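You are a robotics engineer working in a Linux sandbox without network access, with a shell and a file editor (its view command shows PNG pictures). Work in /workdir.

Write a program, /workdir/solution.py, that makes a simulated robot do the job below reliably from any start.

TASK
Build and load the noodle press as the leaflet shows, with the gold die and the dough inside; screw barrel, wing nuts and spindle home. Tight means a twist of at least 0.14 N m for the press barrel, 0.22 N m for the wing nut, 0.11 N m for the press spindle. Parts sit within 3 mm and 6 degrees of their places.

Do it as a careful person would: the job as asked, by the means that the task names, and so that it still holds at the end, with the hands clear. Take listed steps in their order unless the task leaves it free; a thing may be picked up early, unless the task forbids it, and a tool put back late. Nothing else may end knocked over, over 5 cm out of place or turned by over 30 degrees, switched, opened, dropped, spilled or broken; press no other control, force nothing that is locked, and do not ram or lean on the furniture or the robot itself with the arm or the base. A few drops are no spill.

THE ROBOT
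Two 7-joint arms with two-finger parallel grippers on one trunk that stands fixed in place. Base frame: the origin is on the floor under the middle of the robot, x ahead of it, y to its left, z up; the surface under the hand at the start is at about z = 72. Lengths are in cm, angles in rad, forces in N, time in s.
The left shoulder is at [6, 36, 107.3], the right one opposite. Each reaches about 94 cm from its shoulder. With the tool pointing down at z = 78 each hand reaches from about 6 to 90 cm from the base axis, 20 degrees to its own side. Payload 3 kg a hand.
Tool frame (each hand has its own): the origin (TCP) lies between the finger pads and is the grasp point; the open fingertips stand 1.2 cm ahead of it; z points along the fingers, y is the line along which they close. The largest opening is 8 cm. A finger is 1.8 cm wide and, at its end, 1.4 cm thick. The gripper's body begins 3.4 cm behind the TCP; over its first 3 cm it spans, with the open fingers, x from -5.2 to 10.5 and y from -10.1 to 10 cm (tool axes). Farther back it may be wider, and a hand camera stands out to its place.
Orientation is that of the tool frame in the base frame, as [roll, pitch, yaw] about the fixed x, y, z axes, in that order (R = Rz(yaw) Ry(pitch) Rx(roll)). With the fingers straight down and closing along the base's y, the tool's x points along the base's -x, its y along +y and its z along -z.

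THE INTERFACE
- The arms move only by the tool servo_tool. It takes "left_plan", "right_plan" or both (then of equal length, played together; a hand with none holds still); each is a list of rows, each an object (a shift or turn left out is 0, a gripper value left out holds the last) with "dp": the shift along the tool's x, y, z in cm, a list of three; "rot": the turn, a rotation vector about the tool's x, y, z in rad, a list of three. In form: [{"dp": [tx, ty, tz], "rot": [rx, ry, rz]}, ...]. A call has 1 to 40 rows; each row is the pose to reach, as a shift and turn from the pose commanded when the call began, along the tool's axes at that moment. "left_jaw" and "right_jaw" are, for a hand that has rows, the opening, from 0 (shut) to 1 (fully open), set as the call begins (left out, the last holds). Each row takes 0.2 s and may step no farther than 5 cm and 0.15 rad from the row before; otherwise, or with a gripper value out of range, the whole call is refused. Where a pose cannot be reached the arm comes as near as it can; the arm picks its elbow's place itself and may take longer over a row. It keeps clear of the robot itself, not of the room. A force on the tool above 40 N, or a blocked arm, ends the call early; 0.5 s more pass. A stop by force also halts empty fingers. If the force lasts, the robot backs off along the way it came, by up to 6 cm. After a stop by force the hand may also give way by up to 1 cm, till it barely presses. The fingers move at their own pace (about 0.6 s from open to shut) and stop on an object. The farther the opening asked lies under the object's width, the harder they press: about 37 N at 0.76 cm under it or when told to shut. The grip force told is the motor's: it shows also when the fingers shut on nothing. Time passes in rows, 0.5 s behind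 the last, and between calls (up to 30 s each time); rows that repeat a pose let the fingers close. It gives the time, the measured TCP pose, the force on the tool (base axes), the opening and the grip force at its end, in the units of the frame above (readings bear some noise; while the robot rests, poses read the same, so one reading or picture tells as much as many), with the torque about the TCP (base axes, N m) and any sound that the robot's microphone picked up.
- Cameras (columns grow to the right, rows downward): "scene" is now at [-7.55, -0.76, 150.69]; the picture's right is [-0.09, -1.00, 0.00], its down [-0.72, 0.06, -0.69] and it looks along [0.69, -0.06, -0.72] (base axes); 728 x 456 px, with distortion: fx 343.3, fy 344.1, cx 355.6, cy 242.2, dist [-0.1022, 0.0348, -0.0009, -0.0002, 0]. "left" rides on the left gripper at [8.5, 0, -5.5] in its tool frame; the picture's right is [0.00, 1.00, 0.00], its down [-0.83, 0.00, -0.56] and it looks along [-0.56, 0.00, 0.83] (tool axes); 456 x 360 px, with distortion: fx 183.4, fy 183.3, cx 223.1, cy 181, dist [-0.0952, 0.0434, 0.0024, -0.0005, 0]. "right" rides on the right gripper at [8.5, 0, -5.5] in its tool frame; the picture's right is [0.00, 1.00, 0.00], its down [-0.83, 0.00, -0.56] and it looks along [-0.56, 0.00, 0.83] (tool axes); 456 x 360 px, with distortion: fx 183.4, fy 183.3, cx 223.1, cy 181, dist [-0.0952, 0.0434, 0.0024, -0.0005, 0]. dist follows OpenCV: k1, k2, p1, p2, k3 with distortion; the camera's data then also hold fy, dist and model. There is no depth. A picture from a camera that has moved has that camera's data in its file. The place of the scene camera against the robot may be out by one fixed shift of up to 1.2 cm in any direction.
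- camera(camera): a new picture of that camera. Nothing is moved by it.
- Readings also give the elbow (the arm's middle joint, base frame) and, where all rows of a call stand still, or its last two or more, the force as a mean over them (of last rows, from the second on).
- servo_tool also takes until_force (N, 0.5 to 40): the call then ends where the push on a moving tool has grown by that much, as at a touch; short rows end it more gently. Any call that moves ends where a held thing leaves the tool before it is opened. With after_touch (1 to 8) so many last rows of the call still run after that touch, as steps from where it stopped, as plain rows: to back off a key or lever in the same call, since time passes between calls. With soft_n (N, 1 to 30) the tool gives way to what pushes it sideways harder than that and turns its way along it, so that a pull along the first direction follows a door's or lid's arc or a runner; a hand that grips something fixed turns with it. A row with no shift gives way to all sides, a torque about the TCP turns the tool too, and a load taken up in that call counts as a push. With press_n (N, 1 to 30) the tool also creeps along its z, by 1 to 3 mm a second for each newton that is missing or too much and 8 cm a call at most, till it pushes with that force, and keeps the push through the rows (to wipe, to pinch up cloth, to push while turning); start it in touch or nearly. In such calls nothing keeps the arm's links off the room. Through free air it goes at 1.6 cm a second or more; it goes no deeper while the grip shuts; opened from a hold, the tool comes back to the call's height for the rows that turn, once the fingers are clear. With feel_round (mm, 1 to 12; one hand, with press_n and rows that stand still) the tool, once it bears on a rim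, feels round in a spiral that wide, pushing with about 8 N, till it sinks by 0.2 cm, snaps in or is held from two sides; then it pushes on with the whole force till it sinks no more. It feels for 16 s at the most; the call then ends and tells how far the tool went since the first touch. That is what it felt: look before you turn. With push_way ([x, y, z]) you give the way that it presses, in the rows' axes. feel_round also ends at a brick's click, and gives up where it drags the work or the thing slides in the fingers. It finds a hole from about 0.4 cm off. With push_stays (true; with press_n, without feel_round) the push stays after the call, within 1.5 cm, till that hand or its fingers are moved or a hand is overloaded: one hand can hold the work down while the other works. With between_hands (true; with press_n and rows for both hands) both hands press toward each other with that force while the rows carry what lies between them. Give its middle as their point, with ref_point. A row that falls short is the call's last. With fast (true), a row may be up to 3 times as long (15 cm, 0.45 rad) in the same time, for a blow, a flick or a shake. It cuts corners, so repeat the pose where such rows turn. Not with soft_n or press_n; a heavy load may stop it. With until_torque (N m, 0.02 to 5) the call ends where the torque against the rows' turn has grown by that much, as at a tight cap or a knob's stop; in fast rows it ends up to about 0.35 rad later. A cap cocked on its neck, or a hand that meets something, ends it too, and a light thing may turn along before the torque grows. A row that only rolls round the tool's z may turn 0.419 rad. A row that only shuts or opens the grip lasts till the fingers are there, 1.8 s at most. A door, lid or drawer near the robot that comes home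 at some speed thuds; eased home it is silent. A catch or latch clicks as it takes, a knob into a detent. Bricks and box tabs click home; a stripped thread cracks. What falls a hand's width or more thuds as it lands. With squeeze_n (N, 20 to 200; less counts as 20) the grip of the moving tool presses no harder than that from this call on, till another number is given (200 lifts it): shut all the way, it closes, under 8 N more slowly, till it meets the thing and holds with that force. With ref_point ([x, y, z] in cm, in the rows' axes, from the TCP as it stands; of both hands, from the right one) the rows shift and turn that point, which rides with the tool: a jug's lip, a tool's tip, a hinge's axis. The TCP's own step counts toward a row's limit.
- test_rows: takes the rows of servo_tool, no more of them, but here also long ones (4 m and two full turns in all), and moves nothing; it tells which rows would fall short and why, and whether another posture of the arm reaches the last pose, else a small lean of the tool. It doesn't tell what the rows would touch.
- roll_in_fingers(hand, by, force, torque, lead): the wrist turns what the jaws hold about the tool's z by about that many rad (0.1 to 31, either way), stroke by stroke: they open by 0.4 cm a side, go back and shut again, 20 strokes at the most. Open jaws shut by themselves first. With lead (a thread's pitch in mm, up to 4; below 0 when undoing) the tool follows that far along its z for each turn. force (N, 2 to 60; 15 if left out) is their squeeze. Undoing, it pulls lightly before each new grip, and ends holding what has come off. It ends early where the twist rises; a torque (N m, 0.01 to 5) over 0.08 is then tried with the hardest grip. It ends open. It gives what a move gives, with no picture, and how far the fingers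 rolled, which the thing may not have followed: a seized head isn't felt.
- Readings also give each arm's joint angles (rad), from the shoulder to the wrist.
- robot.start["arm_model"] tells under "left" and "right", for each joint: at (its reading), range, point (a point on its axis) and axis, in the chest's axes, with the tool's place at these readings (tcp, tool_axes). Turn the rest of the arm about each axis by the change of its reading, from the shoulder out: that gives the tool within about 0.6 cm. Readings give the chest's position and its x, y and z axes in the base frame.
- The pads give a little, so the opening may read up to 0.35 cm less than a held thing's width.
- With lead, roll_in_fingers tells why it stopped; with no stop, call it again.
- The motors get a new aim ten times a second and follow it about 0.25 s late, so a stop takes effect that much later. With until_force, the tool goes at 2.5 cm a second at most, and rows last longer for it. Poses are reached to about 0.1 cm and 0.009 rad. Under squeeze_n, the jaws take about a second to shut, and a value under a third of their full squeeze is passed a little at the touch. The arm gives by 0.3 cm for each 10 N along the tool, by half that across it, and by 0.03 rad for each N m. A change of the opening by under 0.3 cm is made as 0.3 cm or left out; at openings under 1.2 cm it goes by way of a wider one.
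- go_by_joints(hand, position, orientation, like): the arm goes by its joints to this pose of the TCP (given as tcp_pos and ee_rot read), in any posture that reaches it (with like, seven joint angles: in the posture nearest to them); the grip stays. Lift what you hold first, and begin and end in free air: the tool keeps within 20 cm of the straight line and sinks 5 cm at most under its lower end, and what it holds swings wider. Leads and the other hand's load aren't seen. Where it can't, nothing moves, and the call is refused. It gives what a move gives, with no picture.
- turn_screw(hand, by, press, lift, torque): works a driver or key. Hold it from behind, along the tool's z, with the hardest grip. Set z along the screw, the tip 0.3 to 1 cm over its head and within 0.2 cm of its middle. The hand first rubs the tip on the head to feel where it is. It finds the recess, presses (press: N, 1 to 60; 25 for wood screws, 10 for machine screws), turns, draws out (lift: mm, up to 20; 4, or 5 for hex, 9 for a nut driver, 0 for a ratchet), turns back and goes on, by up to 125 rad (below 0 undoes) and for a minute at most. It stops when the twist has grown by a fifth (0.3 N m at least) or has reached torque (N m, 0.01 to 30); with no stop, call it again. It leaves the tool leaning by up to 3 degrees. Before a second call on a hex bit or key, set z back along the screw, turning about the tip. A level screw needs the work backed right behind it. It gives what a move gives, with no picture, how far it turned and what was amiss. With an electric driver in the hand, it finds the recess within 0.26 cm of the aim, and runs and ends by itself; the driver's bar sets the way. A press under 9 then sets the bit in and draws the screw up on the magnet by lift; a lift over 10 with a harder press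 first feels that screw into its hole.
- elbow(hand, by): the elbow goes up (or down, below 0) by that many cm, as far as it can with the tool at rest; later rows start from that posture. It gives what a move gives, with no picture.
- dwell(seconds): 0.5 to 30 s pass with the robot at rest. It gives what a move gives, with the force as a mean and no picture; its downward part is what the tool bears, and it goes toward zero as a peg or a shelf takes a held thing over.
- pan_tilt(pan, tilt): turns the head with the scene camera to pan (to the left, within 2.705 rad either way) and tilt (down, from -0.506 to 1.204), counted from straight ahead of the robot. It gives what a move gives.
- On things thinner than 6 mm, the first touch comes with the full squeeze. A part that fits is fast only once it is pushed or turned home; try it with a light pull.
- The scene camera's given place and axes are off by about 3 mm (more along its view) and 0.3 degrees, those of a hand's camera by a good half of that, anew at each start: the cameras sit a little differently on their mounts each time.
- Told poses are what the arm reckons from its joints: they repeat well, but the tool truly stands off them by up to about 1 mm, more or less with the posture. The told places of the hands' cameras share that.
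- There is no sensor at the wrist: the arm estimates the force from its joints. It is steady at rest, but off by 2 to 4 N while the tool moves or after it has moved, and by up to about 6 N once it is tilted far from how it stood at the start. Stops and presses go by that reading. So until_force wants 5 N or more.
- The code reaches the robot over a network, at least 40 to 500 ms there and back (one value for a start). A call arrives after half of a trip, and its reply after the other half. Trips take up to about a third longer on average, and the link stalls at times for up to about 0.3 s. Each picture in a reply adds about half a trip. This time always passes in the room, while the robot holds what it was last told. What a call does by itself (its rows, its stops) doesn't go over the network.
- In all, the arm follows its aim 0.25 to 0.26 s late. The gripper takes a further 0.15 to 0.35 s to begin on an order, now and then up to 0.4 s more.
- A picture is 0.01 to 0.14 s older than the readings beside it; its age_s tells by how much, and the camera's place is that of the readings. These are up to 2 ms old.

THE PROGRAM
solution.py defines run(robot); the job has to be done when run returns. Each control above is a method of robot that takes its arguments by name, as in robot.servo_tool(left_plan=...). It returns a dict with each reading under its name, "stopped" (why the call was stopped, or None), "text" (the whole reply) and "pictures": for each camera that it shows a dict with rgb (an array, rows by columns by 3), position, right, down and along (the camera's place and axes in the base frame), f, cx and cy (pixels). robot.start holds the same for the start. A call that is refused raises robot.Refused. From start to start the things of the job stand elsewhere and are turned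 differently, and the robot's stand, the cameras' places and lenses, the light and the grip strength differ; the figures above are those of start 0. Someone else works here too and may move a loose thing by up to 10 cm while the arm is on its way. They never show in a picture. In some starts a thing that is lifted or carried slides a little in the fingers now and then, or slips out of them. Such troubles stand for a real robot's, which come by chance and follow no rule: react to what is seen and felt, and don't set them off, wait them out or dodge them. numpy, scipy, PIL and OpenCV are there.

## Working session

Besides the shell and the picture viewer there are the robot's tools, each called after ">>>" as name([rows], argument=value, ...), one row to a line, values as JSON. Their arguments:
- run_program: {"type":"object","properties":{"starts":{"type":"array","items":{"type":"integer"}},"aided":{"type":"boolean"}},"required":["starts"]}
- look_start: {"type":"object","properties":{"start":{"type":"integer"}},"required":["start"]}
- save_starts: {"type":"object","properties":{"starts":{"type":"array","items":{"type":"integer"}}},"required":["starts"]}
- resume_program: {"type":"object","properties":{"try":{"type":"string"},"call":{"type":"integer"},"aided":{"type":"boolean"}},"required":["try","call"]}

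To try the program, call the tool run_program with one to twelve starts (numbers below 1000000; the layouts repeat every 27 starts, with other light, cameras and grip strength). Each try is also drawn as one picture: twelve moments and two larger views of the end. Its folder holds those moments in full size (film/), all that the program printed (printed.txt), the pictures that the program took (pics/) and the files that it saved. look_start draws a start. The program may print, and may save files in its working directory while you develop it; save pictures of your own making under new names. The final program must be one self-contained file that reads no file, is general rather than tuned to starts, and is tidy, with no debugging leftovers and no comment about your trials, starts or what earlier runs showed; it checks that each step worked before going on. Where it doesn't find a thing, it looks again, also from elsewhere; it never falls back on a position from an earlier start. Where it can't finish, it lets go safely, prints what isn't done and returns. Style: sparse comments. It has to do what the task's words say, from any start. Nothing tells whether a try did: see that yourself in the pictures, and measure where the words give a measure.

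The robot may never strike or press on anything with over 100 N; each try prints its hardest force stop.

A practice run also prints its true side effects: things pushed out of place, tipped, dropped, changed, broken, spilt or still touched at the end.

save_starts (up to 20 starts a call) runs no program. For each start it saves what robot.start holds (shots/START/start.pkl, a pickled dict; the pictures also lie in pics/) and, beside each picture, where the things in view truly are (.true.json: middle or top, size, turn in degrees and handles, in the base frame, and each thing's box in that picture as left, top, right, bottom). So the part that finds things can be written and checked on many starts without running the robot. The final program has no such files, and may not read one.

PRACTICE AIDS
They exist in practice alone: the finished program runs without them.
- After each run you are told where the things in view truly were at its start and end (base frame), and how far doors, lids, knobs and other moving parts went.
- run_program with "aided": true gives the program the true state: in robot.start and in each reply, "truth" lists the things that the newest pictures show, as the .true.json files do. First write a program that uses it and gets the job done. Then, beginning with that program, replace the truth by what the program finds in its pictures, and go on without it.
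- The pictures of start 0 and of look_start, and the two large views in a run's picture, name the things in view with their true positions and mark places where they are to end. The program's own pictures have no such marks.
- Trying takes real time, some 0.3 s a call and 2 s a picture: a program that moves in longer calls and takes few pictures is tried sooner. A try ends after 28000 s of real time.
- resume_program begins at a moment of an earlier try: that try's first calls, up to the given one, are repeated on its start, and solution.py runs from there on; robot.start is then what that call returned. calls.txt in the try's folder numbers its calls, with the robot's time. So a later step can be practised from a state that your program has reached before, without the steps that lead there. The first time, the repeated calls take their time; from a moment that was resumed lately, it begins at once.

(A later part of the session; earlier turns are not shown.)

```bash
cd /workdir; sed -n 141,172p runs/052_start96/log.txt | cut -c1-200; cat runs/052_start96/printed.txt | tail -30; ls runs/052_start96; for d in runs/052_start*; do echo $d; awk '/== barrel/{f=1} /== dough/{f=0} f' $d/log.txt | grep 'stroke\|more screw' | tail -9 | cut -c1-130; done
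```

```text
 490 #228 v35 more screw -0.02 3.98 25.20 0.46
 491 #229 v35 more screw 0.08 3.95 24.40 0.46
 492 #230 v35 more screw 0.29 3.95 23.30 0.46
 494 #231 v35 stroke barrel 29.18 0.37 4.06 31.20  [ 0.01 -0.07  2.76] [-0.3, -1.4, 2.5]
 497 #234 v36 stand stand 0.66 [74.93 -2.6  72.62] t0 y-103.2 ERR [-0.07  0.  ] t0 y-103 196.52
 497 #234 v36 seated barrel 0.74 [74.94 -2.65 83.28] t0 ERR [-0.06 -0.05  0.18] t0 [ 0.01 -0.06  0.18]
!! barrel: the barrel is not tight
== barrel at call 235
   > ['right hand out of reach, approached as far as the arm can: row 1']
 502 #237 v36 elbow right 0.36 0.18
 506 #238 v36 sweep barrel 2.50 0.20
 513 #240 v36 stroke barrel 0.00 0.28 4.06 28.10  [-0.01 -0.06  3.02] [0.8, 1.4, 2.2]
   > stop: stopped in row 5 (right hand): the torque grew by the amount asked; the commanded pose is now the measured one
 517 #242 v36 stroke barrel 2.07 -0.01 4.06 27.40 5 (right hand): the torque grew by the amount [-0.01  0.08  2.92] [1.3, 0.6, 2.5]
 520 #244 v36 more screw 0.12 4.06 27.80 0.53
 521 #245 v36 more screw 0.20 4.06 27.70 0.53
 522 #246 v36 more screw 0.22 4.06 28.30 0.53
 522 #247 v36 more screw 0.17 4.06 28.40 0.53
 524 #248 v36 more screw 0.15 4.06 27.90 0.53
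 524 #249 v36 more screw 0.23 4.06 28.30 0.53
 525 #250 v36 more screw 0.22 4.06 27.00 0.53
   > stop: stopped in row 9 (right hand): the torque grew by the amount asked; the commanded pose is now the measured one
 531 #252 v36 stroke barrel 3.07 -0.16 4.06 31.80 9 (right hand): the torque grew by the amount [-0.02 -0.05  3.  ] [-1.2, -1.2, 2.3]
 533 #254 v36 more screw 0.11 4.06 31.90 0.53
 534 #255 v36 more screw 0.27 4.06 31.40 0.53
 535 #256 v36 more screw 0.24 4.06 31.90 0.53
 536 #257 v36 more screw 0.46 4.06 32.20 0.53
 537 #258 v36 more screw 0.45 4.06 32.50 0.53
 540 #261 v37 stand stand 0.67 [74.91 -2.58 72.63] t0 y-103.4 ERR [-0.09  0.02] t0 y-103 193.32
 540 #261 v37 seated barrel 0.73 [74.92 -2.62 83.28] t0 ERR [-0.08 -0.02  0.18] t0 [ 0.01 -0.04  0.18]
== dough at call 261
 543 #263 v38 look dough 0.98 [ 71.98 -20.    74.2 ] t0 ERR [-0.12  0.    0.  ] t0
barrel: the barrel slipped in the fingers
barrel: the barrel is not tight
nut: the nut slipped in the fingers
The press is built and loaded.
end at 1209 s
calls.txt
film
film.png
log.pkl
log.txt
pics
printed.txt
readings.pkl
solution.py
states.pkl
runs/052_start100
 424 #201 v41 more screw -0.03 3.96 24.00 0.32
 425 #202 v41 more screw -0.04 3.96 24.40 0.32
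 426 #203 v41 more screw 0.18 3.96 23.90 0.32
 427 #204 v41 more screw 0.15 3.96 24.00 0.32
 428 #205 v41 more screw 0.01 3.96 23.80 0.32
 428 #206 v41 more screw 0.08 3.96 23.80 0.32
 432 #207 v41 stroke barrel 18.24 0.06 3.96 24.00  [0.02 0.04 2.82] [0.3, -3.1, -0.7]
 437 #210 v41 more screw 0.33 4.03 23.60 0.33
 438 #211 v41 more screw 0.29 4.03 23.70 0.33
runs/052_start102
 435 #214 v43 more screw 0.10 3.94 28.90 0.38
 436 #215 v43 more screw 0.13 3.94 29.40 0.38
 437 #216 v43 more screw 0.08 3.94 28.90 0.38
 438 #217 v43 stroke barrel 18.26 0.02 4.06 29.40 6 (right hand): the torque grew by the amount [ 0.01 -0.04  2.81] [0.5, 0.7, -0.
 441 #219 v43 more screw -0.02 4.06 28.60 0.38
 442 #220 v43 more screw 0.20 4.06 28.80 0.38
 442 #221 v43 more screw 0.29 4.06 29.40 0.38
 443 #222 v43 more screw 0.37 4.06 29.30 0.38
 444 #223 v43 more screw 0.30 4.06 28.60 0.38
runs/052_start105
 781 #332 v57 more screw 0.30 4.06 24.20 0.30
 782 #333 v57 more screw 0.19 4.10 23.80 0.30
 783 #334 v57 more screw -0.05 4.06 24.40 0.30
 785 #335 v57 more screw 0.04 4.06 24.10 0.30
 786 #336 v57 more screw 0.08 4.06 23.90 0.30
 787 #337 v57 more screw 0.10 4.06 24.10 0.30
 788 #338 v57 more screw -0.02 4.02 24.10 0.30
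 790 #339 v57 stroke barrel 26.34 -0.04 3.98 24.10 6 (right hand): the torque grew by the amount [-0.03  0.02  2.72] [-4.2, 0.8, -
 793 #341 v57 more screw 0.39 3.98 24.30 0.30
runs/052_start81
 399 #175 v33 more screw -0.07 3.99 27.70 0.34
 400 #176 v33 more screw 0.01 3.99 27.60 0.34
 401 #177 v33 more screw 0.08 3.99 28.30 0.34
 402 #178 v33 more screw 0.09 3.99 28.10 0.34
 403 #179 v33 more screw 0.05 3.99 27.80 0.34
 407 #180 v33 stroke barrel 18.29 0.07 4.01 28.30 9 (right hand): the torque grew by the amount [ 0.02 -0.    2.86] [0.6, 0.0, 0.2
 409 #182 v33 more screw 0.25 4.01 28.70 0.34
 410 #183 v33 more screw 0.31 4.01 28.50 0.34
 411 #184 v33 more screw 0.58 4.01 28.80 0.34
runs/052_start82
 407 #187 v37 more screw -0.06 4.00 23.70 0.25
 408 #188 v37 more screw -0.04 4.00 24.00 0.25
 409 #189 v37 more screw 0.01 4.00 24.00 0.25
 410 #190 v37 more screw 0.01 4.00 24.00 0.25
 411 #191 v37 more screw -0.04 4.00 24.10 0.25
 412 #192 v37 more screw -0.05 4.00 23.80 0.25
 414 #193 v37 stroke barrel 18.35 -0.18 4.03 24.30 6 (right hand): the torque grew by the amount [ 0.01 -0.06  2.92] [1.6, -0.2, 0
 415 #195 v37 more screw 0.03 4.03 25.00 0.25
 416 #196 v37 more screw 0.37 4.05 24.50 0.25
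runs/052_start83
 415 #185 v44 more screw 0.04 4.05 25.60 0.39
 416 #186 v44 more screw 0.10 4.05 25.80 0.39
 420 #187 v44 stroke barrel 18.28 0.31 4.08 31.10  [0.01 0.09 2.82] [-0.3, 0.7, -0.9]
 425 #190 v44 more screw 0.18 4.05 25.50 0.39
 426 #191 v44 more screw 0.14 4.02 24.40 0.39
 427 #192 v44 more screw 0.08 4.02 23.10 0.39
 428 #193 v44 more screw 0.07 3.99 23.50 0.39
 429 #194 v44 more screw 0.11 3.96 22.70 0.39
 430 #195 v44 more screw 0.46 3.96 22.10 0.39
runs/052_start85
 892 #394 v86 more screw 0.30 4.03 21.80 0.44
 893 #395 v86 more screw 0.30 4.07 21.70 0.44
 894 #396 v86 more screw 0.30 4.07 21.60 0.44
 895 #397 v86 more screw 0.28 4.07 22.60 0.44
 896 #398 v86 more screw 0.18 4.07 21.80 0.44
 897 #399 v86 more screw 0.14 4.07 22.10 0.44
 898 #400 v86 more screw 0.14 4.07 21.80 0.44
 901 #401 v86 stroke barrel 20.31 0.46 4.00 21.40  [-0.03 -0.01  2.76] [-2.9, 0.2, 0.4]
 909 #405 v86 more screw 0.49 4.03 21.40 0.44
runs/052_start86
 469 #195 v37 more screw 0.05 4.07 25.90 0.39
 472 #196 v37 stroke barrel 18.74 0.17 4.06 26.00  [0.05 0.04 2.81] [-1.3, -0.3, 0.6]
 478 #199 v37 more screw 0.27 4.06 26.10 0.39
 479 #200 v37 more screw 0.18 4.04 25.90 0.39
 480 #201 v37 more screw 0.03 4.02 25.30 0.39
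 481 #202 v37 more screw 0.10 4.00 24.50 0.39
 482 #203 v37 more screw 0.07 3.96 23.70 0.39
 483 #204 v37 more screw 0.24 3.95 23.30 0.39
 484 #205 v37 more screw 0.58 3.95 23.10 0.39
runs/052_start88
 660 #338 v63 more screw 0.07 4.07 25.70 0.37
 660 #339 v63 more screw 0.04 4.07 25.10 0.37
 661 #340 v63 more screw 0.15 4.07 25.90 0.37
 662 #341 v63 more screw 0.02 4.07 25.90 0.37
 663 #342 v63 more screw 0.05 4.07 25.40 0.37
 663 #343 v63 more screw 0.08 4.07 25.10 0.37
 667 #344 v63 stroke barrel 18.75 0.50 4.01 31.50  [0.01 0.02 2.82] [-3.2, -2.6, 2.6]
 673 #347 v63 more screw 0.36 4.05 25.80 0.38
 674 #348 v63 more screw 0.40 4.05 25.90 0.38
runs/052_start89
runs/052_start92
 445 #185 v40 stroke barrel 4.11 -0.19 4.05 19.40  [-0.    0.05  2.89] [1.5, 4.1, 0.0]
 451 #187 v40 stroke barrel 6.20 -0.05 4.05 20.20  [-0.05  0.01  2.93] [0.9, 3.5, 1.5]
 458 #189 v40 stroke barrel 8.29 -0.12 4.03 20.30  [ 0.05 -0.01  2.84] [-2.0, 3.4, 2.3]
 464 #191 v40 stroke barrel 10.37 -0.09 3.95 19.40  [-0.01 -0.02  2.8 ] [-0.1, 2.6, 1.9]
 470 #193 v40 stroke barrel 12.46 -0.20 3.95 19.90  [0.04 0.03 2.8 ] [0.7, 4.1, 0.5]
 477 #195 v40 stroke barrel 14.55 -0.12 3.95 19.50  [ 0.01 -0.    2.85] [1.4, 3.2, 1.7]
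 484 #197 v40 stroke barrel 16.64 0.23 4.07 19.70  [-0.11 -0.07  2.74] [-1.7, 2.0, 2.0]
 490 #200 v40 more screw 0.26 4.08 20.00 0.29
 491 #201 v40 more screw 0.24 4.08 20.60 0.29
runs/052_start96
 524 #248 v36 more screw 0.15 4.06 27.90 0.53
 524 #249 v36 more screw 0.23 4.06 28.30 0.53
 525 #250 v36 more screw 0.22 4.06 27.00 0.53
 531 #252 v36 stroke barrel 3.07 -0.16 4.06 31.80 9 (right hand): the torque grew by the amount [-0.02 -0.05  3.  ] [-1.2, -1.2, 2
 533 #254 v36 more screw 0.11 4.06 31.90 0.53
 534 #255 v36 more screw 0.27 4.06 31.40 0.53
 535 #256 v36 more screw 0.24 4.06 31.90 0.53
 536 #257 v36 more screw 0.46 4.06 32.20 0.53
 537 #258 v36 more screw 0.45 4.06 32.50 0.53
```

```bash
cd /workdir; cat tmp/dev.py | head -120; cat src/40_planning.py
```

```text
# ---- development only
import pickle, time, traceback
NAMES={'press bridge':'bridge','round-hole die':'die','ribbon die':'ribbon die','noodle cup':'cup','noodle dough roll':'dough','piston':'piston','press yoke':'yoke','press barrel':'barrel','wing nut':'nut','press spindle':'spindle','press stand':'stand','noodle press kit board':'board'}
_print=print
_LOG=open('log.txt','w')
def log(*a): _print(*a,file=_LOG,flush=True)
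def print(*a): log('!!',*a); _print(*a)
DEV=dict(log=[],truth=[],cell=None,calls=0)
np.set_printoptions(precision=2,suppress=True,linewidth=200)
def tl(r):
    T=r.get('truth') or []
    return T['things'] if isinstance(T,dict) else T
class Spy:
    def __init__(s,robot): s._r=robot; s.start=robot.start; s.Refused=robot.Refused
    def __getattr__(s,n):
        f=getattr(s._r,n)
        def g(**k):
            DEV['calls']+=1
            r=f(**k)
            if n!='camera':
                hs=[h for h in SIDES if h+'_plan' in k or k.get('hand')==h]
                DEV.setdefault('readings',[]).append(dict(call=DEV['calls'],name=n,time=r['time'],stopped=r.get('stopped'),opts={a:(len(b) if a.endswith('_plan') else b) for a,b in k.items()},hand=hs[0] if hs else None,
                    **({a:r[hs[0]+'_'+a] for a in ('tcp_pos','ee_rot','joint angles','elbow','contact_force','ft_torque','opening','grasp_force')} if hs else {})))
            if n=='camera': DEV['last']=r
            elif r.get('stopped') and 'as much as was asked' not in r['stopped']: log('   > stop:',r['stopped'][:200])
            elif 'out of reach' in r.get('text',''): log('   >',[x[:200] for x in r['text'].split('\n') if 'out of reach' in x])
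            if 'heard' in r.get('text',''): log('   >',[x[:100] for x in r['text'].split('\n') if 'heard' in x])
            return r
        return g
_look=Hand.look
def look(s):
    v=_look(s); L=tl(DEV['last']); p=dict(v.picture); p['png']=cv2.imencode('.png',p.pop('rgb'))[1]
    for t in L:
        DEV['truth']=[o for o in DEV['truth'] if o['name']!=t['name'] or (t['name']=='wing nut' and any(o is q for q in L))]+[t]
    DEV['log'].append(dict(hand=s.name,pic=p,truth=L,T=s.T,opening=s.opening,call=DEV['calls'],notes=[],lens=s.lens.__dict__,
        world=[(t.kind,t.T.copy()) for t in s.cell.obstacles()],load=s.load and (s.load.kind,s.load.T.copy())))
    return v
Hand.look=look
def note(tag,kind,value,thing=None,*more):
    out='%4d #%d v%d %s %s %.2f'%(DEV['cell'].reply['time'],DEV['calls'],len(DEV['log'])-1,tag,kind,value)
    if thing is not None:
        out+=' %s t%.0f'%(thing.p,np.degrees(np.arccos(np.clip(thing.T[2,2],-1,1))))
        if kind in BARS+('stand',): out+=' y%.1f'%np.degrees(heading(thing.T))
        T=[t for t in DEV['truth'] if NAMES.get(t['name'])==kind]
        if T and tag not in('lower','felt','move'):
            t=min(T,key=lambda t:norm(thing.p-t['centre'])); e=thing.p-t['centre']
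            out+=' ERR %s t%d'%(e[:2] if kind=='stand' else e,t.get('tilt',-1))+(' y%d'%t.get('yaw',0) if kind in BARS+('stand','nut','spindle') else '')
        if DEV['log']: DEV['log'][-1]['notes'].append((tag,kind,thing.T.copy()))
    log(out,*[('%.2f'%m if isinstance(m,float) else 'hold%s'%((m.anchor,m.width,m.use),) if isinstance(m,Hold) else m) for m in more])
_init=Cell.__init__
def init(s,robot): _init(s,robot); DEV['cell']=s
Cell.__init__=init
_run=run
def run(robot):
    try: _run(Spy(robot))
    except Exception: print(traceback.format_exc()[-1500:])
    pickle.dump(DEV['log'],open('log.pkl','wb')); pickle.dump(DEV.get('readings'),open('readings.pkl','wb'))
    _print('end at %d s'%DEV['cell'].reply['time'])
_install=install
def install(cell,kind,stud):
    pack=lambda L:[(t.kind,t.T.copy()) for t in L]
    DEV.setdefault('states',{})[DEV['calls']]=dict(step=(kind,stud),fixed=pack(cell.fixed),built=pack(cell.built),loose=pack(cell.loose),stand=cell.stand.T.copy(),home=cell.home,
        hands={n:(h.parked,dict(h.lens.__dict__)) for n,h in cell.hands.items()})
    pickle.dump(DEV['states'],open('states.pkl','wb'))
    log('== %s at call %d'%(kind,DEV['calls']))
    return _install(cell,kind,stud)
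# ---------------------------------------------------------------- choosing grasps and resting places

FIXED = ('board', 'rails', 'block', 'leaflet', 'stand')
ROUND = ('cup', 'die', 'barrel', 'dough', 'piston', 'spindle')
BARS = ('bridge', 'yoke')
FLOORS = ('board', 'stand')
PLATE = np.array([10, 5.5])
STAND_LEEWAY = 4.3
STAND_CREEP = 0.13  # how far the stand may turn along when the barrel is tightened
SEAT_HEIGHT = {'cup': 2.8, 'bridge': 7.4, 'die': 8.1, 'barrel': 10.5, 'dough': 10.2, 'piston': 13.3, 'yoke': 16.2,
               'nut': 17.85, 'spindle': 18.0}

# axis: the part's axis along which the fingers close (None: across a round part); rise: the TCP above the anchor
# pinch: one finger goes into the part; frail: the part is only wedged, and not to be carried far
Hold = namedtuple('Hold', 'axis anchor rise width opening use cost pinch frail', defaults=('', 0, False, False))
STANDING_HOLDS = {
    'cup': [Hold(None, (0, 0, 0), 1.0, 5.5, 7.4, 'seat')],
    'bridge': [Hold(Y, (x, 0, 0), 0.6, 5.8, 7.6, '', abs(x)) for x in (0, -2.5, 2.5, -4.5, 4.5)]
    + [Hold(Y, (0, y, 0), 0.65, 1.75, 2.5, 'seat', 0, True) for y in (-2.03, 2.03)],
    'die': [Hold(None, (0, 0, 0), 1.05, 3.6, 5.2, 'seat')],
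    'barrel': [Hold(None, (0, 0, 0), 2.3, 4.0, 6.0, 'seat'), Hold(None, (0, 0, 0), 2.8, 5.3, 7.0, '', 9)],
    'dough': [Hold(None, (0, 0, 0), 0.8, 2.78, 4.6, 'seat')],
    'piston': [Hold(None, (0, 0, 0), 1.5, 1.68, 3.6, 'seat'), Hold(None, (0, 0, 0), 0.0, 3.2, 4.8, '', 4)],
    'yoke': [Hold(Y, (x, 0, 0), 0.8, 3.0, 4.6, 'seat' if abs(x) < 3 else '', abs(x)) for x in (0, -2.5, 2.5, -5, 5, -7, 7)],
    'nut': [Hold(X, (0, 0, 0), 0.85, 3.8, 5.2, 'seat')],
    'spindle': [Hold(None, (0, 0, 2.35), 0.45, 4.2, 6.2, 'seat')],
}
LYING_HOLDS = {
    'cup': [Hold(None, (0, 0, 0.6), 0.2, 5.3, 7.4, 'tip')],
    'bridge': [Hold(Z, (x, 0, -0.3), 2.0, 1.0, 3.0) for x in (-3.5, 3.5)],
    'die': [Hold(None, (0, 0, 0.3), 0.2, 3.6, 5.2, 'tip')],
    'barrel': [Hold(None, (0, 0, 1.2), 0.2, 4.0, 6.2, 'tip')],
    'dough': [Hold(None, (0, 0, 0.4), 0.1, 2.78, 4.6, 'tip')],
    'piston': [Hold(None, (0, 0, 1.0), 0.1, 1.68, 3.8, 'tip'), Hold(None, (0, 0, -0.7), 0.2, 3.2, 4.8, '', 2)],
    'yoke': [Hold(Z, (0, 0, 0), 1.0, 1.2, 3.2)],
    'nut': [Hold(Z, (0, 0, -0.25), 0.0, 1.56, 4.0), Hold(X, (0, 0, 0.75), 0.0, 3.7, 5.2, 'tip', 3, frail=True)],
    'spindle': [Hold(None, (0, 0, 2.45), 0.1, 4.2, 6.2, 'tip', 1), Hold(None, (0, 0, 0.3), 0.4, 1.0, 3.4),
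                Hold(Z, (0, 0, 2.35), 1.95, 1.6, 3.8, '', 6)],
}
UPENDED_HOLDS = {
    'cup': [Hold(None, (0, 0, -0.8), 0.2, 5.2, 7.4, 'tip')],
    'barrel': [Hold(None, (0, 0, -2.1), 0.1, 5.3, 7.2, 'tip')],
    'piston': [Hold(None, (0, 0, -0.9), 0.1, 3.2, 4.8, 'tip')],
    'nut': [Hold(X, (0, 0, 0.55), 0.3, 3.8, 5.2, 'tip')],
    'spindle': [Hold(None, (0, 0, -0.6), 0.0, 1.0, 3.4, 'tip')],
}
Grasp = namedtuple('Grasp', 'hand T hold opening in_hand cost')
Move = namedtuple('Move', 'grasp place cost')


def standing(part):
    return abs(part.up[2]) > 0.7


def upended(part):
    return part.up[2] < -0.7


def on_both_wings(part):
    return bool(part.kind == 'nut' and -0.7 <= part.up[2] < -0.35)


def holds(part):
    return (UPENDED_HOLDS if upended(part) else STANDING_HOLDS if standing(part) else LYING_HOLDS).get(part.kind, [])


def topside(part):
    return part.T[:3, 2] * np.sign(part.up[2]) if standing(part) else Z


def floor_height(points, world, kinds=FLOORS):
    """The height of the table, board or stand base under each point."""
    height = np.full(points.shape[:-1], TABLE)
    for thing in (t for t in world if t.kind in kinds):
        for plate in thing.shape.solids[:1 + (thing.kind == 'rails')]:
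            local = carry(plate.to_local @ inv(thing.T), points)
            top = carry(thing.T, plate.corners)[:, 2].max()
            height = np.where((np.abs(local[..., :2]) < plate.half[:2] + 0.1).all(-1), np.maximum(height, top), height)
    return height


def tip_room(T, opening, shut, world):
    """How far the fingertips stay above the floor, the bars and the rails as they shut."""
    tips = np.concatenate([placed(T, paired(TIPS, o))[..., :3] for o in np.linspace(opening, shut, 3)], -2)
    return (tips[..., 2] - floor_height(tips, world, (*FLOORS, *BARS, 'rails'))).min(-1)


def bulk(hand, T):
    spare, _, arm = posture(hand, T)
    return spare, np.concatenate([placed(T, PALM), arm], -2)


def room(balls, world):
    """Clearance from the things and the table."""
    return np.minimum(clearance(balls, world), (balls[..., 2] - balls[..., 3]).min(-1) - TABLE)


def strain(hand, T, opening, world, shut=None):
    """How awkward each tool pose is; infinite where it is out of reach or touches something, open or while shutting."""
    cost = np.full(len(T), np.inf)
    spare, balls = bulk(hand, T)
    ok = np.flatnonzero(spare > 0)
    if len(ok):
        gap = room(balls[ok], world)
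        wide = np.broadcast_to(opening, len(T))[ok]
        fingers = [paired(FINGER, o) for o in ([wide] if shut is None else np.linspace(wide, shut, 3))]
        play = clearance(placed(T[ok], np.concatenate(fingers, -2)), [t for t in world if t.kind != 'board'])
        cost[ok] = np.where((gap < 0.3) | (play < 0.05), np.inf,
                            5 * (1.5 - gap).clip(0) + 25 * (0.8 - gap).clip(0) + 12 * (0.6 - play).clip(0)
                            + 2 * (2 - spare[ok]).clip(0))
    return cost


def grasp_poses(part, hold, pitches, turn_step, twists=(0,), backs=(0,)):
    """Tool poses for one hold, with the twist of the fingers against the part, the pitch and the shortfall."""
    axis, upward = part.T[:3, 2], topside(part)
    if hold.axis is None and standing(part):
        closings, twists = unit(across(level(np.arange(0, 2 * np.pi - 0.01, turn_step)), upward)), (0,)
    else:
        along = np.cross(Z, axis) if hold.axis is None else part.T[:3, :3] @ hold.axis
        closings = np.outer([1, -1], unit(across(along, upward)))
    index, twist, pitch, back = (a.ravel() for a in np.meshgrid(range(len(closings)), twists, pitches, backs))
    y = np.einsum('nij,nj->ni', turn(np.outer(twist, Z)), closings[index])
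    z = np.einsum('nij,nj->ni', turn(y * pitch[:, None]), -unit(across(Z, y)))
    p = carry(part.T, np.array([hold.anchor], float)) + hold.rise * upward - back[:, None] * unit(across(z, Z))
    return pose(p, np.stack([np.cross(y, z), y, z], -1)), twist, pitch, back


def gripped(part, hold, T, twist):
    """The part's pose once the shutting fingers have squared it up. An upended part's y is counted toward the hand."""
    anchor, axis = carry(part.T, np.array([hold.anchor], float))[0], part.T[:3, 2]
    squared = swing(axis, T[:3, 1] * np.sign(axis @ T[:3, 1])) if hold.axis is Z and part.kind == 'nut' else twist * Z
    held = pose(anchor, turn(squared)) @ pose(-anchor) @ part.T
    x, y, _ = -T[:3, 2] @ held[:3, :3]
    return held @ spin(-np.arctan2(x, y) * (upended(part) and np.hypot(x, y) > 0.1))


def grasps(part, world, hands, use=None, fine=False, most=40):
    """The workable grasps of a part, best first. With use, only those for seating it or for tipping it."""
    found = []
    for hold in holds(part):
        if hold.use != use and (use or hold.pinch):
            continue
        slopes = np.array([28, 35, 42] if upended(part) else [43, 47, 51])
        pitches = np.radians([0] if use == 'seat' else np.r_[-slopes, slopes] if use else np.arange(-50, 51, 2.5 if fine else 12.5))
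        twists = np.radians(np.arange(-45, 46, 3)) if fine and part.kind in ('nut', 'spindle') else (0,)
        T, twist, pitch, back = grasp_poses(part, hold, pitches, np.radians(3 if fine else 15), twists,
                                            (0, 0.5) if fine else (0,))
        opening = np.minimum(hold.opening + 1.5 * np.abs(twist), 8)
        lift = (0.08 - tip_room(T, opening, hold.width, world)).clip(0)
        T[:, 2, 3] += lift
        anchor = carry(part.T, np.array([hold.anchor], float))[0]
        lowest_tip = dot(placed(T, paired(TIPS, hold.width))[..., :3] - anchor, topside(part)).min(-1)
        too_high = (lowest_tip - max(0, hold.rise - 1.1) + 0.3).clip(0)
        base = hold.cost + (4 * np.abs(pitch) + 6 * hold.frail) * (not use) + 14 * np.abs(twist) + 8 * back + 3 * lift + 15 * too_high
        base += 0 if hold.axis is None or standing(part) else 20 * max(0, abs(part.up @ hold.axis) - 0.35)
        for tried in part.tried_grasps:
            base += 7 * (np.abs(T[:, :3, 1] @ tried[:3, 1]) > 0.93) * (T[:, :3, 2] @ tried[:3, 2] > 0.95) * (
                norm(T[:, :3, 3] - tried[:3, 3]) < 1.5)
        keep = np.flatnonzero((too_high < 0.55) & ((use != 'tip' or upended(part)) | (T[:, :3, 2] @ part.T[:3, 2] < 0)))
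        for hand in hands:
            cost = base[keep] + strain(hand, T[keep], opening[keep], world, hold.width)
            order = np.argsort(cost)[:min(most, np.isfinite(cost).sum())]
            if not len(order):
                continue
            way = shifted(T[keep[order], None], np.outer([0, 1.2, 2.5, 5], Z))
            wide = np.repeat(opening[keep[order], None], 4, 1)
            free = np.isfinite(strain(hand, way.reshape(-1, 4, 4), wide.ravel(), world)).reshape(-1, 4)
            free &= clearance(placed(way, PALM), [part]) > 0.1
            free &= hold.pinch | (clearance(placed(way, paired(FINGER, wide)), [part]) > -0.1)
            for i in order[free.all(1)]:
                k = keep[i]
                found.append(Grasp(hand, T[k], hold, opening[k], inv(T[k]) @ gripped(part, hold, T[k], twist[k]), cost[i]))
    return sorted(found, key=lambda g: g.cost)


def any_grasps(part, world):
    found = grasps(part, world, SIDES)
    if not found or found[0].cost > 12:
        found = sorted(found + grasps(part, world, SIDES, fine=True), key=lambda g: g.cost)
    return found


def seats(kind, stand, stud=0.0):
    """The poses in which a part sits right on the stand."""
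    turns = np.array([0, np.pi]) if kind in BARS else np.arange(48) * np.pi / 24
    return stand.T @ pose([stud, 0, SEAT_HEIGHT[kind]]) @ spin(turns)


def finished_press(stand):
    return [Thing(kind, seats(kind, stand)[0]) for kind in ('cup', 'bridge', 'barrel', 'yoke')]


def seat_strain(hand, in_hand, width, targets, world):
    """How awkward it is to bring the held part down to each target, as far as the fingers go."""
    T = targets @ inv(in_hand)
    things = [t for t in world if t.kind not in ('cup', 'die', 'barrel', 'dough', 'piston') or norm(t.p - targets[0, :3, 3]) > 8]
    rise = np.clip(95 - T[0, 2, 3], 1, 9)
    return np.max([strain(hand, shifted(T, h * Z), width + 0.8, things) for h in (0.7, rise / 2, rise)], 0)


def seating_hands(kind, targets, world):
    """The hands that can best seat this kind of part."""
    sample = Thing(kind, targets[0])
    costs = dict.fromkeys(SIDES, np.inf)
    for hold, hand in itertools.product([h for h in STANDING_HOLDS[kind] if h.use == 'seat'], SIDES):
        for T in grasp_poses(sample, hold, [0], np.pi)[0]:
            costs[hand] = min(costs[hand], seat_strain(hand, inv(T) @ sample.T, hold.width, targets, world).min())
    if not np.isfinite(min(costs.values())):
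        raise Trouble(f'no hand reaches the place of the {kind}')
    return [hand for hand in SIDES if costs[hand] < min(costs.values()) + 3]


def resting_poses(part, world, up):
    """Where the part could be put down, on the board or beside it, with this axis of its own upward; a cost for each pose."""
    headings, R, upright = spin(np.arange(24) * np.pi / 12), turn(swing(up, Z)), up[2] == 1
    R = R if upright else spin(heading(part.T @ pose(R=R.T)))[:3, :3] @ R
    if part.kind == 'spindle' and upright:
        block = next(t for t in world if t.kind == 'block')
        return shifted(headings @ pose(R=R), block.p + 4.0 * Z), np.zeros(24)
    board = next(t for t in world if t.kind == 'board')
    others = [t for t in world if t is not board]
    grid = np.array([(x, y, -0.6 * (x > 30)) for x in np.r_[-29:29.1:1.45, 36:46:2.0] for y in np.arange(-12.5, 7, 1.3)])
    spots = carry(board.T, grid) - (part.shape.corners @ R.T)[:, 2].min() * Z
    free = clearance(np.c_[spots, np.full(len(spots), 2.0)][:, None], others) > 0
    spots, beside = spots[free], grid[free, 2:] < 0
    poses = shifted(headings @ pose(R=R), spots[:, None])
    hull = part.shape.hull[::2]
    outline = carry(poses[:, :1] if part.kind in ROUND and upright else poses, hull[(hull @ R.T)[:, 2] < 1.5])
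    overhang, inside = 3.5 if part.kind in BARS else -0.8, board.shape.solids[0].half - np.abs(carry(inv(board.T), outline))
    edge = np.minimum(np.where(beside, -inside[..., 0].max(-1) - overhang - 0.8, inside[..., 0].min(-1)), inside[..., 1].min(-1))
    gap = clearance(np.concatenate([outline, np.full(outline.shape[:-1] + (1,), 2.4)], -1), others) + 2
    cost = np.where((gap < 0.4) | (edge < -overhang), np.inf,
                    3 * (2.4 - gap).clip(0) + 0.4 * (5 - gap) + 2 * (1.5 - edge).clip(0) + 0.3 * (4 - edge).clip(0))
    cost = np.broadcast_to(cost + 3 * beside + 0.08 * norm(spots - part.p)[:, None], poses.shape[:2])
    return poses[np.isfinite(cost)], cost[np.isfinite(cost)]


def following_grasps(kind, T, use, world):
    """The grasps for this use on a part resting at T, in the part's frame, with their openings."""
    sample, found = Thing(kind, T), []
    for hold in holds(sample):
        if hold.use == use and hold.anchor[0] == 0:
            G = grasp_poses(sample, hold, np.radians([-47, 47] if use == 'tip' else [0]), np.pi / 2)[0]
            G[:, 2, 3] += (0.08 - tip_room(G, hold.width, hold.width, [t for t in world if t.kind == 'board'])).clip(0)
            found += [(inv(T) @ g, hold.opening) for g in G
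                      if use == 'seat' or g[2, 0] > 0 and (upended(sample) or g[:3, 2] @ T[:3, 2] < 0)]
    return found


def place_strain(grasp, poses, world, slants):
    """Tool poses that put the held part down, if need be slanted toward how it was taken, and how awkward each is."""
    cost, best = np.full(len(poses), np.inf), poses.copy()
    level_poses, centre = poses @ inv(grasp.in_hand), poses[:, :3, 3]
    lean = swing(level_poses[:, :3, 2], -Z)
    for slant in slants:
        T = pose(centre + 0.7 * slant * Z, turn(unit(lean) * slant)) @ pose(-centre) @ level_poses
        drop = (0.03 - tip_room(T, grasp.opening, grasp.hold.width, world)).clip(0)
        T[:, 2, 3] += drop
        here = strain(grasp.hand, T, grasp.opening, world, grasp.hold.width) + 16 * slant + np.where(drop > 0.7, np.inf, 10 * drop)
        best[here < cost], cost = T[here < cost], np.minimum(cost, here)
        if np.min(cost) < 2:
            break
    return best, cost + 3 * norm(lean)


def plan_move(part, world, options, up, follow=None, future=()):
    """The best way to put the part down elsewhere. follow: the hands and the use of the grasp that is to come next."""
    later, upright = [*world, *future], up[2] == 1
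    poses, base = resting_poses(part, later, up) if options else ([], None)
    if not len(poses):
        return None
    nexts = list(itertools.product(follow[0], following_grasps(part.kind, poses[0], follow[1], world))) if follow else []
    if nexts:
        near = np.any([posture(hand, poses @ G)[0] > 0.5 for hand, (G, _) in nexts], 0)
        poses, base = poses[near], base[near]
    slants = (0, 0.13, 0.26) if upright and part.kind != 'spindle' or up @ part.up < 0.5 and not upright else (0,)
    best, tried, after = None, [], np.full(len(poses), np.nan if nexts else 0.0)
    for grasp in options:
        if not len(poses) or len(tried) >= 10 or best and (grasp.cost > best.cost - 4 or len(tried) >= 4):
            break
        if any(g.hand == grasp.hand and g.hold is grasp.hold and g.T[2, :3] @ grasp.T[2, :3] > 0.995
               and (part.kind in ROUND and standing(part) or g.T[:3, 1] @ grasp.T[:3, 1] > 0.9) for g in tried):
            continue
        tried.append(grasp)
        spare, roll, _ = posture(grasp.hand, poses @ inv(grasp.in_hand))
        cost = grasp.cost + base + 0.8 * np.abs(roll - posture(grasp.hand, grasp.T)[1])
        if grasp.hold.frail:
            cost += (2.5 if upright else 0.3) * (norm(poses[:, :3, 3] - part.p) - 1.5).clip(0) + 3 * max(0, TABLE_EDGE + 5.5 - part.p[0])
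        order = np.flatnonzero(spare > -1)[np.argsort(cost[spare > -1])][:1500]
        for batch in np.split(order, range(150, len(order), 300)):
            if not len(batch) or best and cost[batch[0]] > best.cost - 4:
                break
            new = batch[np.isnan(after[batch])]
            if len(new):
                after[new] = np.min([strain(hand, poses[new] @ G, opening, later) for hand, (G, opening) in nexts], 0)
            batch = batch[np.isfinite(after[batch])]
            if len(batch):
                T, total = place_strain(grasp, poses[batch], world, slants)
                total += cost[batch] + after[batch]
                if total.min() < (best.cost if best else np.inf):
                    best = Move(grasp, T[total.argmin()], total.min())
    return best


def plan_step(part, world, hands, targets, future=(), leeway=0):
    """The next thing to do with a part: a grasp to seat it (no place), or a move that brings that nearer."""
    if part.up[2] > 0.997 - 0.0003 * leeway and targets is not None:
        for grasp in grasps(part, world, hands, 'seat')[:12]:
            if grasp.cost < 22 + leeway and np.isfinite(seat_strain(grasp.hand, grasp.in_hand, grasp.hold.width, targets, world)).any():
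                return Move(grasp, None, grasp.cost)
    if part.kind in BARS and part.up[2] <= 0.7:
        return None
    if part.kind == 'spindle':
        hands = ['right' if next(t for t in world if t.kind == 'block').p[1] < 0 else 'left']
    if part.up[2] > 0.7:
        ups, use = [Z], 'seat'
    else:
        up, use = (Y, 'tip') if upended(part) else (Z, 'seat')
        move = plan_move(part, world, grasps(part, world, SIDES, 'tip'), up, (hands, use), future)
        if move and move.cost < 30 + leeway:
            return move
        ups, use = [np.array([0.34, 0.94 * np.sign(part.up[1]), 0])] * on_both_wings(part) + [-Z if upended(part) else part.up], 'tip'
    options = any_grasps(part, world)
    moves = (plan_move(part, world, options, up, (next_hands, use), future) for up in ups for next_hands in (hands, list(SIDES)))
    return next(filter(None, moves), None)


def stand_strain(stand):
    """How hard it is for the right hand to work over the stand's middle, and for either hand over its studs."""
    def spare(hand, x, z):
        return posture(hand, tool(carry(stand.T @ spin(np.array([0, -STAND_CREEP])), np.array([[x, 0, z]]))[:, 0], 0.0))[0]

    studs = min(np.max([spare(hand, x, 21) for hand in SIDES], 0).min() for x in (-POST, POST))
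    return 25 * max(0, 1.0 - spare('right', 0, 23.5)[0]) + 25 * max(0, 0.45 - studs) + 200 * is_propped(stand.T)


def is_propped(T):
    return T[2, 2] < np.cos(0.025)


def tipped(T, end, angle):
    """The stand's pose with this end raised."""
    edge = pose([-end * PLATE[0], 0, 0])
    return T @ edge @ pose(R=turn(np.multiply.outer(-end * angle, Y))) @ inv(edge)


def levelled(T, home):
    return pose([*T[:2, 3], home[2, 3]]) @ spin(heading(T))


def displacement(T, home):
    """How far the stand is from its home, as a share of what is allowed."""
    turned = wrap(heading(T) - heading(home), np.pi) - STAND_CREEP / 2
    return max(norm((T - home)[:3, 3]) / STAND_LEEWAY, abs(turned) / 0.33)


def slides(start, end, steps):
    """The stand's poses while one post is lifted and drawn along each step; its other end trails on the board."""
    post, trail = carry(start, np.array([[end * POST, 0, 0], [-end * PLATE[0], 0, 0]]))
    poses = []
    for share in np.arange(25) / 24:
        ahead = unit(post + share * steps - trail)
        trail = post + share * steps - (POST + PLATE[0]) * ahead
        poses.append(pose(trail + PLATE[0] * ahead) @ spin(np.arctan2(end * ahead[:, 1], end * ahead[:, 0])))
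    return np.stack(poses, 1)


def plan_shift(press, home, world, part, may_clear):
    """Plans to slide the stand so that it is in reach and the part can be grasped. Also tells what lies in its way."""
    stand, board = press[0], next(t for t in world if t.kind == 'board')
    others = [t for t in world if t not in (*press, board)]
    lasting = [t for t in others if t is part or t.kind in (*FIXED, 'ribbon die') or not may_clear]
    options = grasps(part, [board] + [t for t in lasting if t is not part], SIDES, fine=True, most=700) if part else []
    balls, base = np.array([bulk(g.hand, g.T)[1] for g in options]), np.array([g.cost for g in options])

    def gaps(poses, half=PLATE):
        return np.array([(np.abs(carry(inv(poses), carry(t.T, t.shape.hull))[..., :2]) - half).max(-1).min() for t in others])

    def misplacement(T):
        astray = displacement(T, home) - 1
        return stand_strain(Thing('stand', T)) + ((astray > 0) * 6 if part else 3 * astray + (astray > 0) * 30 * (1 + astray))

    def hindrance(T):
        gap = clearance(balls, [Thing(t.kind, T @ inv(stand.T) @ t.T) for t in press]) if options else np.zeros(0)
        return np.min(base + 10 * (1.8 - gap).clip(0) + 40 * (1 - gap).clip(0), initial=99) if part else 0

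    best, least, first_gaps = None, misplacement(stand.T) + hindrance(stand.T) - 3, gaps(stand.T)
    steps = np.array([(x, y, 0) for x in range(-16, 17, 2) for y in range(-28, 29) if y % 2 == 0 or abs(x) + abs(y) < 10], float)
    for end in (-1, 1):
        T = tool(carry(stand.T, np.array([[end * POST, 0, 15.2]]))[0], np.arange(24) * np.pi / 12)
        costs, hand = min(((strain(hand, T, 3.2, others) + np.abs(posture(hand, T)[1] + 0.8) * 0.3, hand) for hand in SIDES),
                          key=lambda g: g[0].min())
        grasp = Grasp(hand, T[costs.argmin()], None, 3.2, inv(T[costs.argmin()]) @ stand.T, 0)
        if end * stand.up[0] > 0.02 or not np.isfinite(costs.min()):
            continue
        pulls = steps[end * steps @ stand.T[:3, 0] > (3.5 if is_propped(stand.T) else -1)]
        efforts = np.minimum(np.abs(pulls) @ [1.2, 0.4, 0], 4 + 0.2 * norm(pulls))
        for effort, way in sorted(zip(efforts, slides(levelled(stand.T, home), end, pulls)), key=lambda w: w[0]):
            corners = carry(inv(board.T) @ way[-1], stand.shape.solids[0].corners)[:, :2]
            if (np.abs(corners) > board.shape.solids[0].half[:2] + [5, 1]).any() or posture(hand, way @ inv(grasp.in_hand))[0].min() < 0.3:
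                continue
            cost = effort + misplacement(way[-1])
            if cost >= least:
                continue
            margin = min(1.7, 1.0 + 0.02 * norm(way[-1, :3, 3] - stand.p) + 0.6 * norm(rotvec(way[-1] @ inv(stand.T))))
            passed = gaps(way[3::3]) < np.minimum(margin, first_gaps - 0.1)
            under_the_end = gaps(way[-1] @ pose(end * POST * X), PLATE - [POST, 0]) < margin
            in_the_way = list(itertools.compress(others, passed | under_the_end))
            cost += sum(np.inf if t in lasting else 5 + 3 * (t.kind in BARS) for t in in_the_way)
            cost += hindrance(way[-1]) if cost + min(base, default=0) < least else np.inf
            if cost < least:
                best, least = (Move(grasp, way, cost), in_the_way), cost
    return best


def drag_path(hand, hole, board):
    """The shifts that draw a hole toward the hand's shoulder; from behind the board they first go round its end."""
    along, behind, _ = carry(inv(board.T), hole[None])[0]
    half, path = board.shape.solids[0].half, np.zeros((1, 3))
    if behind > half[1] - 1 and abs(along) < half[0] + 12:
        corner = [SIDES[hand] * (half[0] + 14) - along, max(0, half[1] + 1.9 - behind), 0]
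        path = np.linspace(0, board.T[:3, :3] @ corner, 12)
    return np.vstack([path, path[-1] + np.outer([2, 4, 6, 8], unit(across([6, -36 * SIDES[hand], 0] - hole - path[-1], Z)))])


def plan_drag(bar, world):
    """Plans to draw a bar nearer with a fingertip in one of its end holes. Returns the hand and the tool's poses."""
    best, least = None, np.inf
    board = next(t for t in world if t.kind == 'board')
    yaw, slope, side = (a.ravel() for a in np.meshgrid(np.arange(24) * np.pi / 12, np.arange(0.4, 0.9, 0.1), (-0.3, 0, 0.3)))
    for hand, hole in itertools.product(SIDES, carry(bar.T, np.array([[-POST, 0, 0.55], [POST, 0, 0.55]]))):
        path = drag_path(hand, hole, board)
        inward = np.arctan2(-36 * SIDES[hand] - hole[1], 6 - hole[0])
        start = tool(hole, yaw, np.cross(Z, level(inward + side)) * slope[:, None])
        tips = placed(start, paired(TIPS, 0.0))[..., :3]
        heights = np.sort(tips[..., 2], 1)
        start[:, :3, 3] += hole - tips[np.arange(len(tips)), tips[..., 2].argmin(1)]
        cost = sum(strain(hand, shifted(start, step), 0.0, world) for step in (*path, 4 * Z)) / len(path)
        cost += 10 * (0.7 - heights[:, 1] + heights[:, 0]).clip(0) + 3 * slope + 0.1 * norm(path[-1]) + (path[1] @ (bar.p - hole) > 0) * 9
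        cost += 30 * (0.3 - clearance(np.c_[hole + path, np.full(len(path), 1.9)], [t for t in world if t is not board])).clip(0)
        if cost.min() < least and (hole + path)[:, 0].min() > TABLE_EDGE + 14:
            best, least = (hand, shifted(start[cost.argmin()], path)), cost.min()
    return best
```

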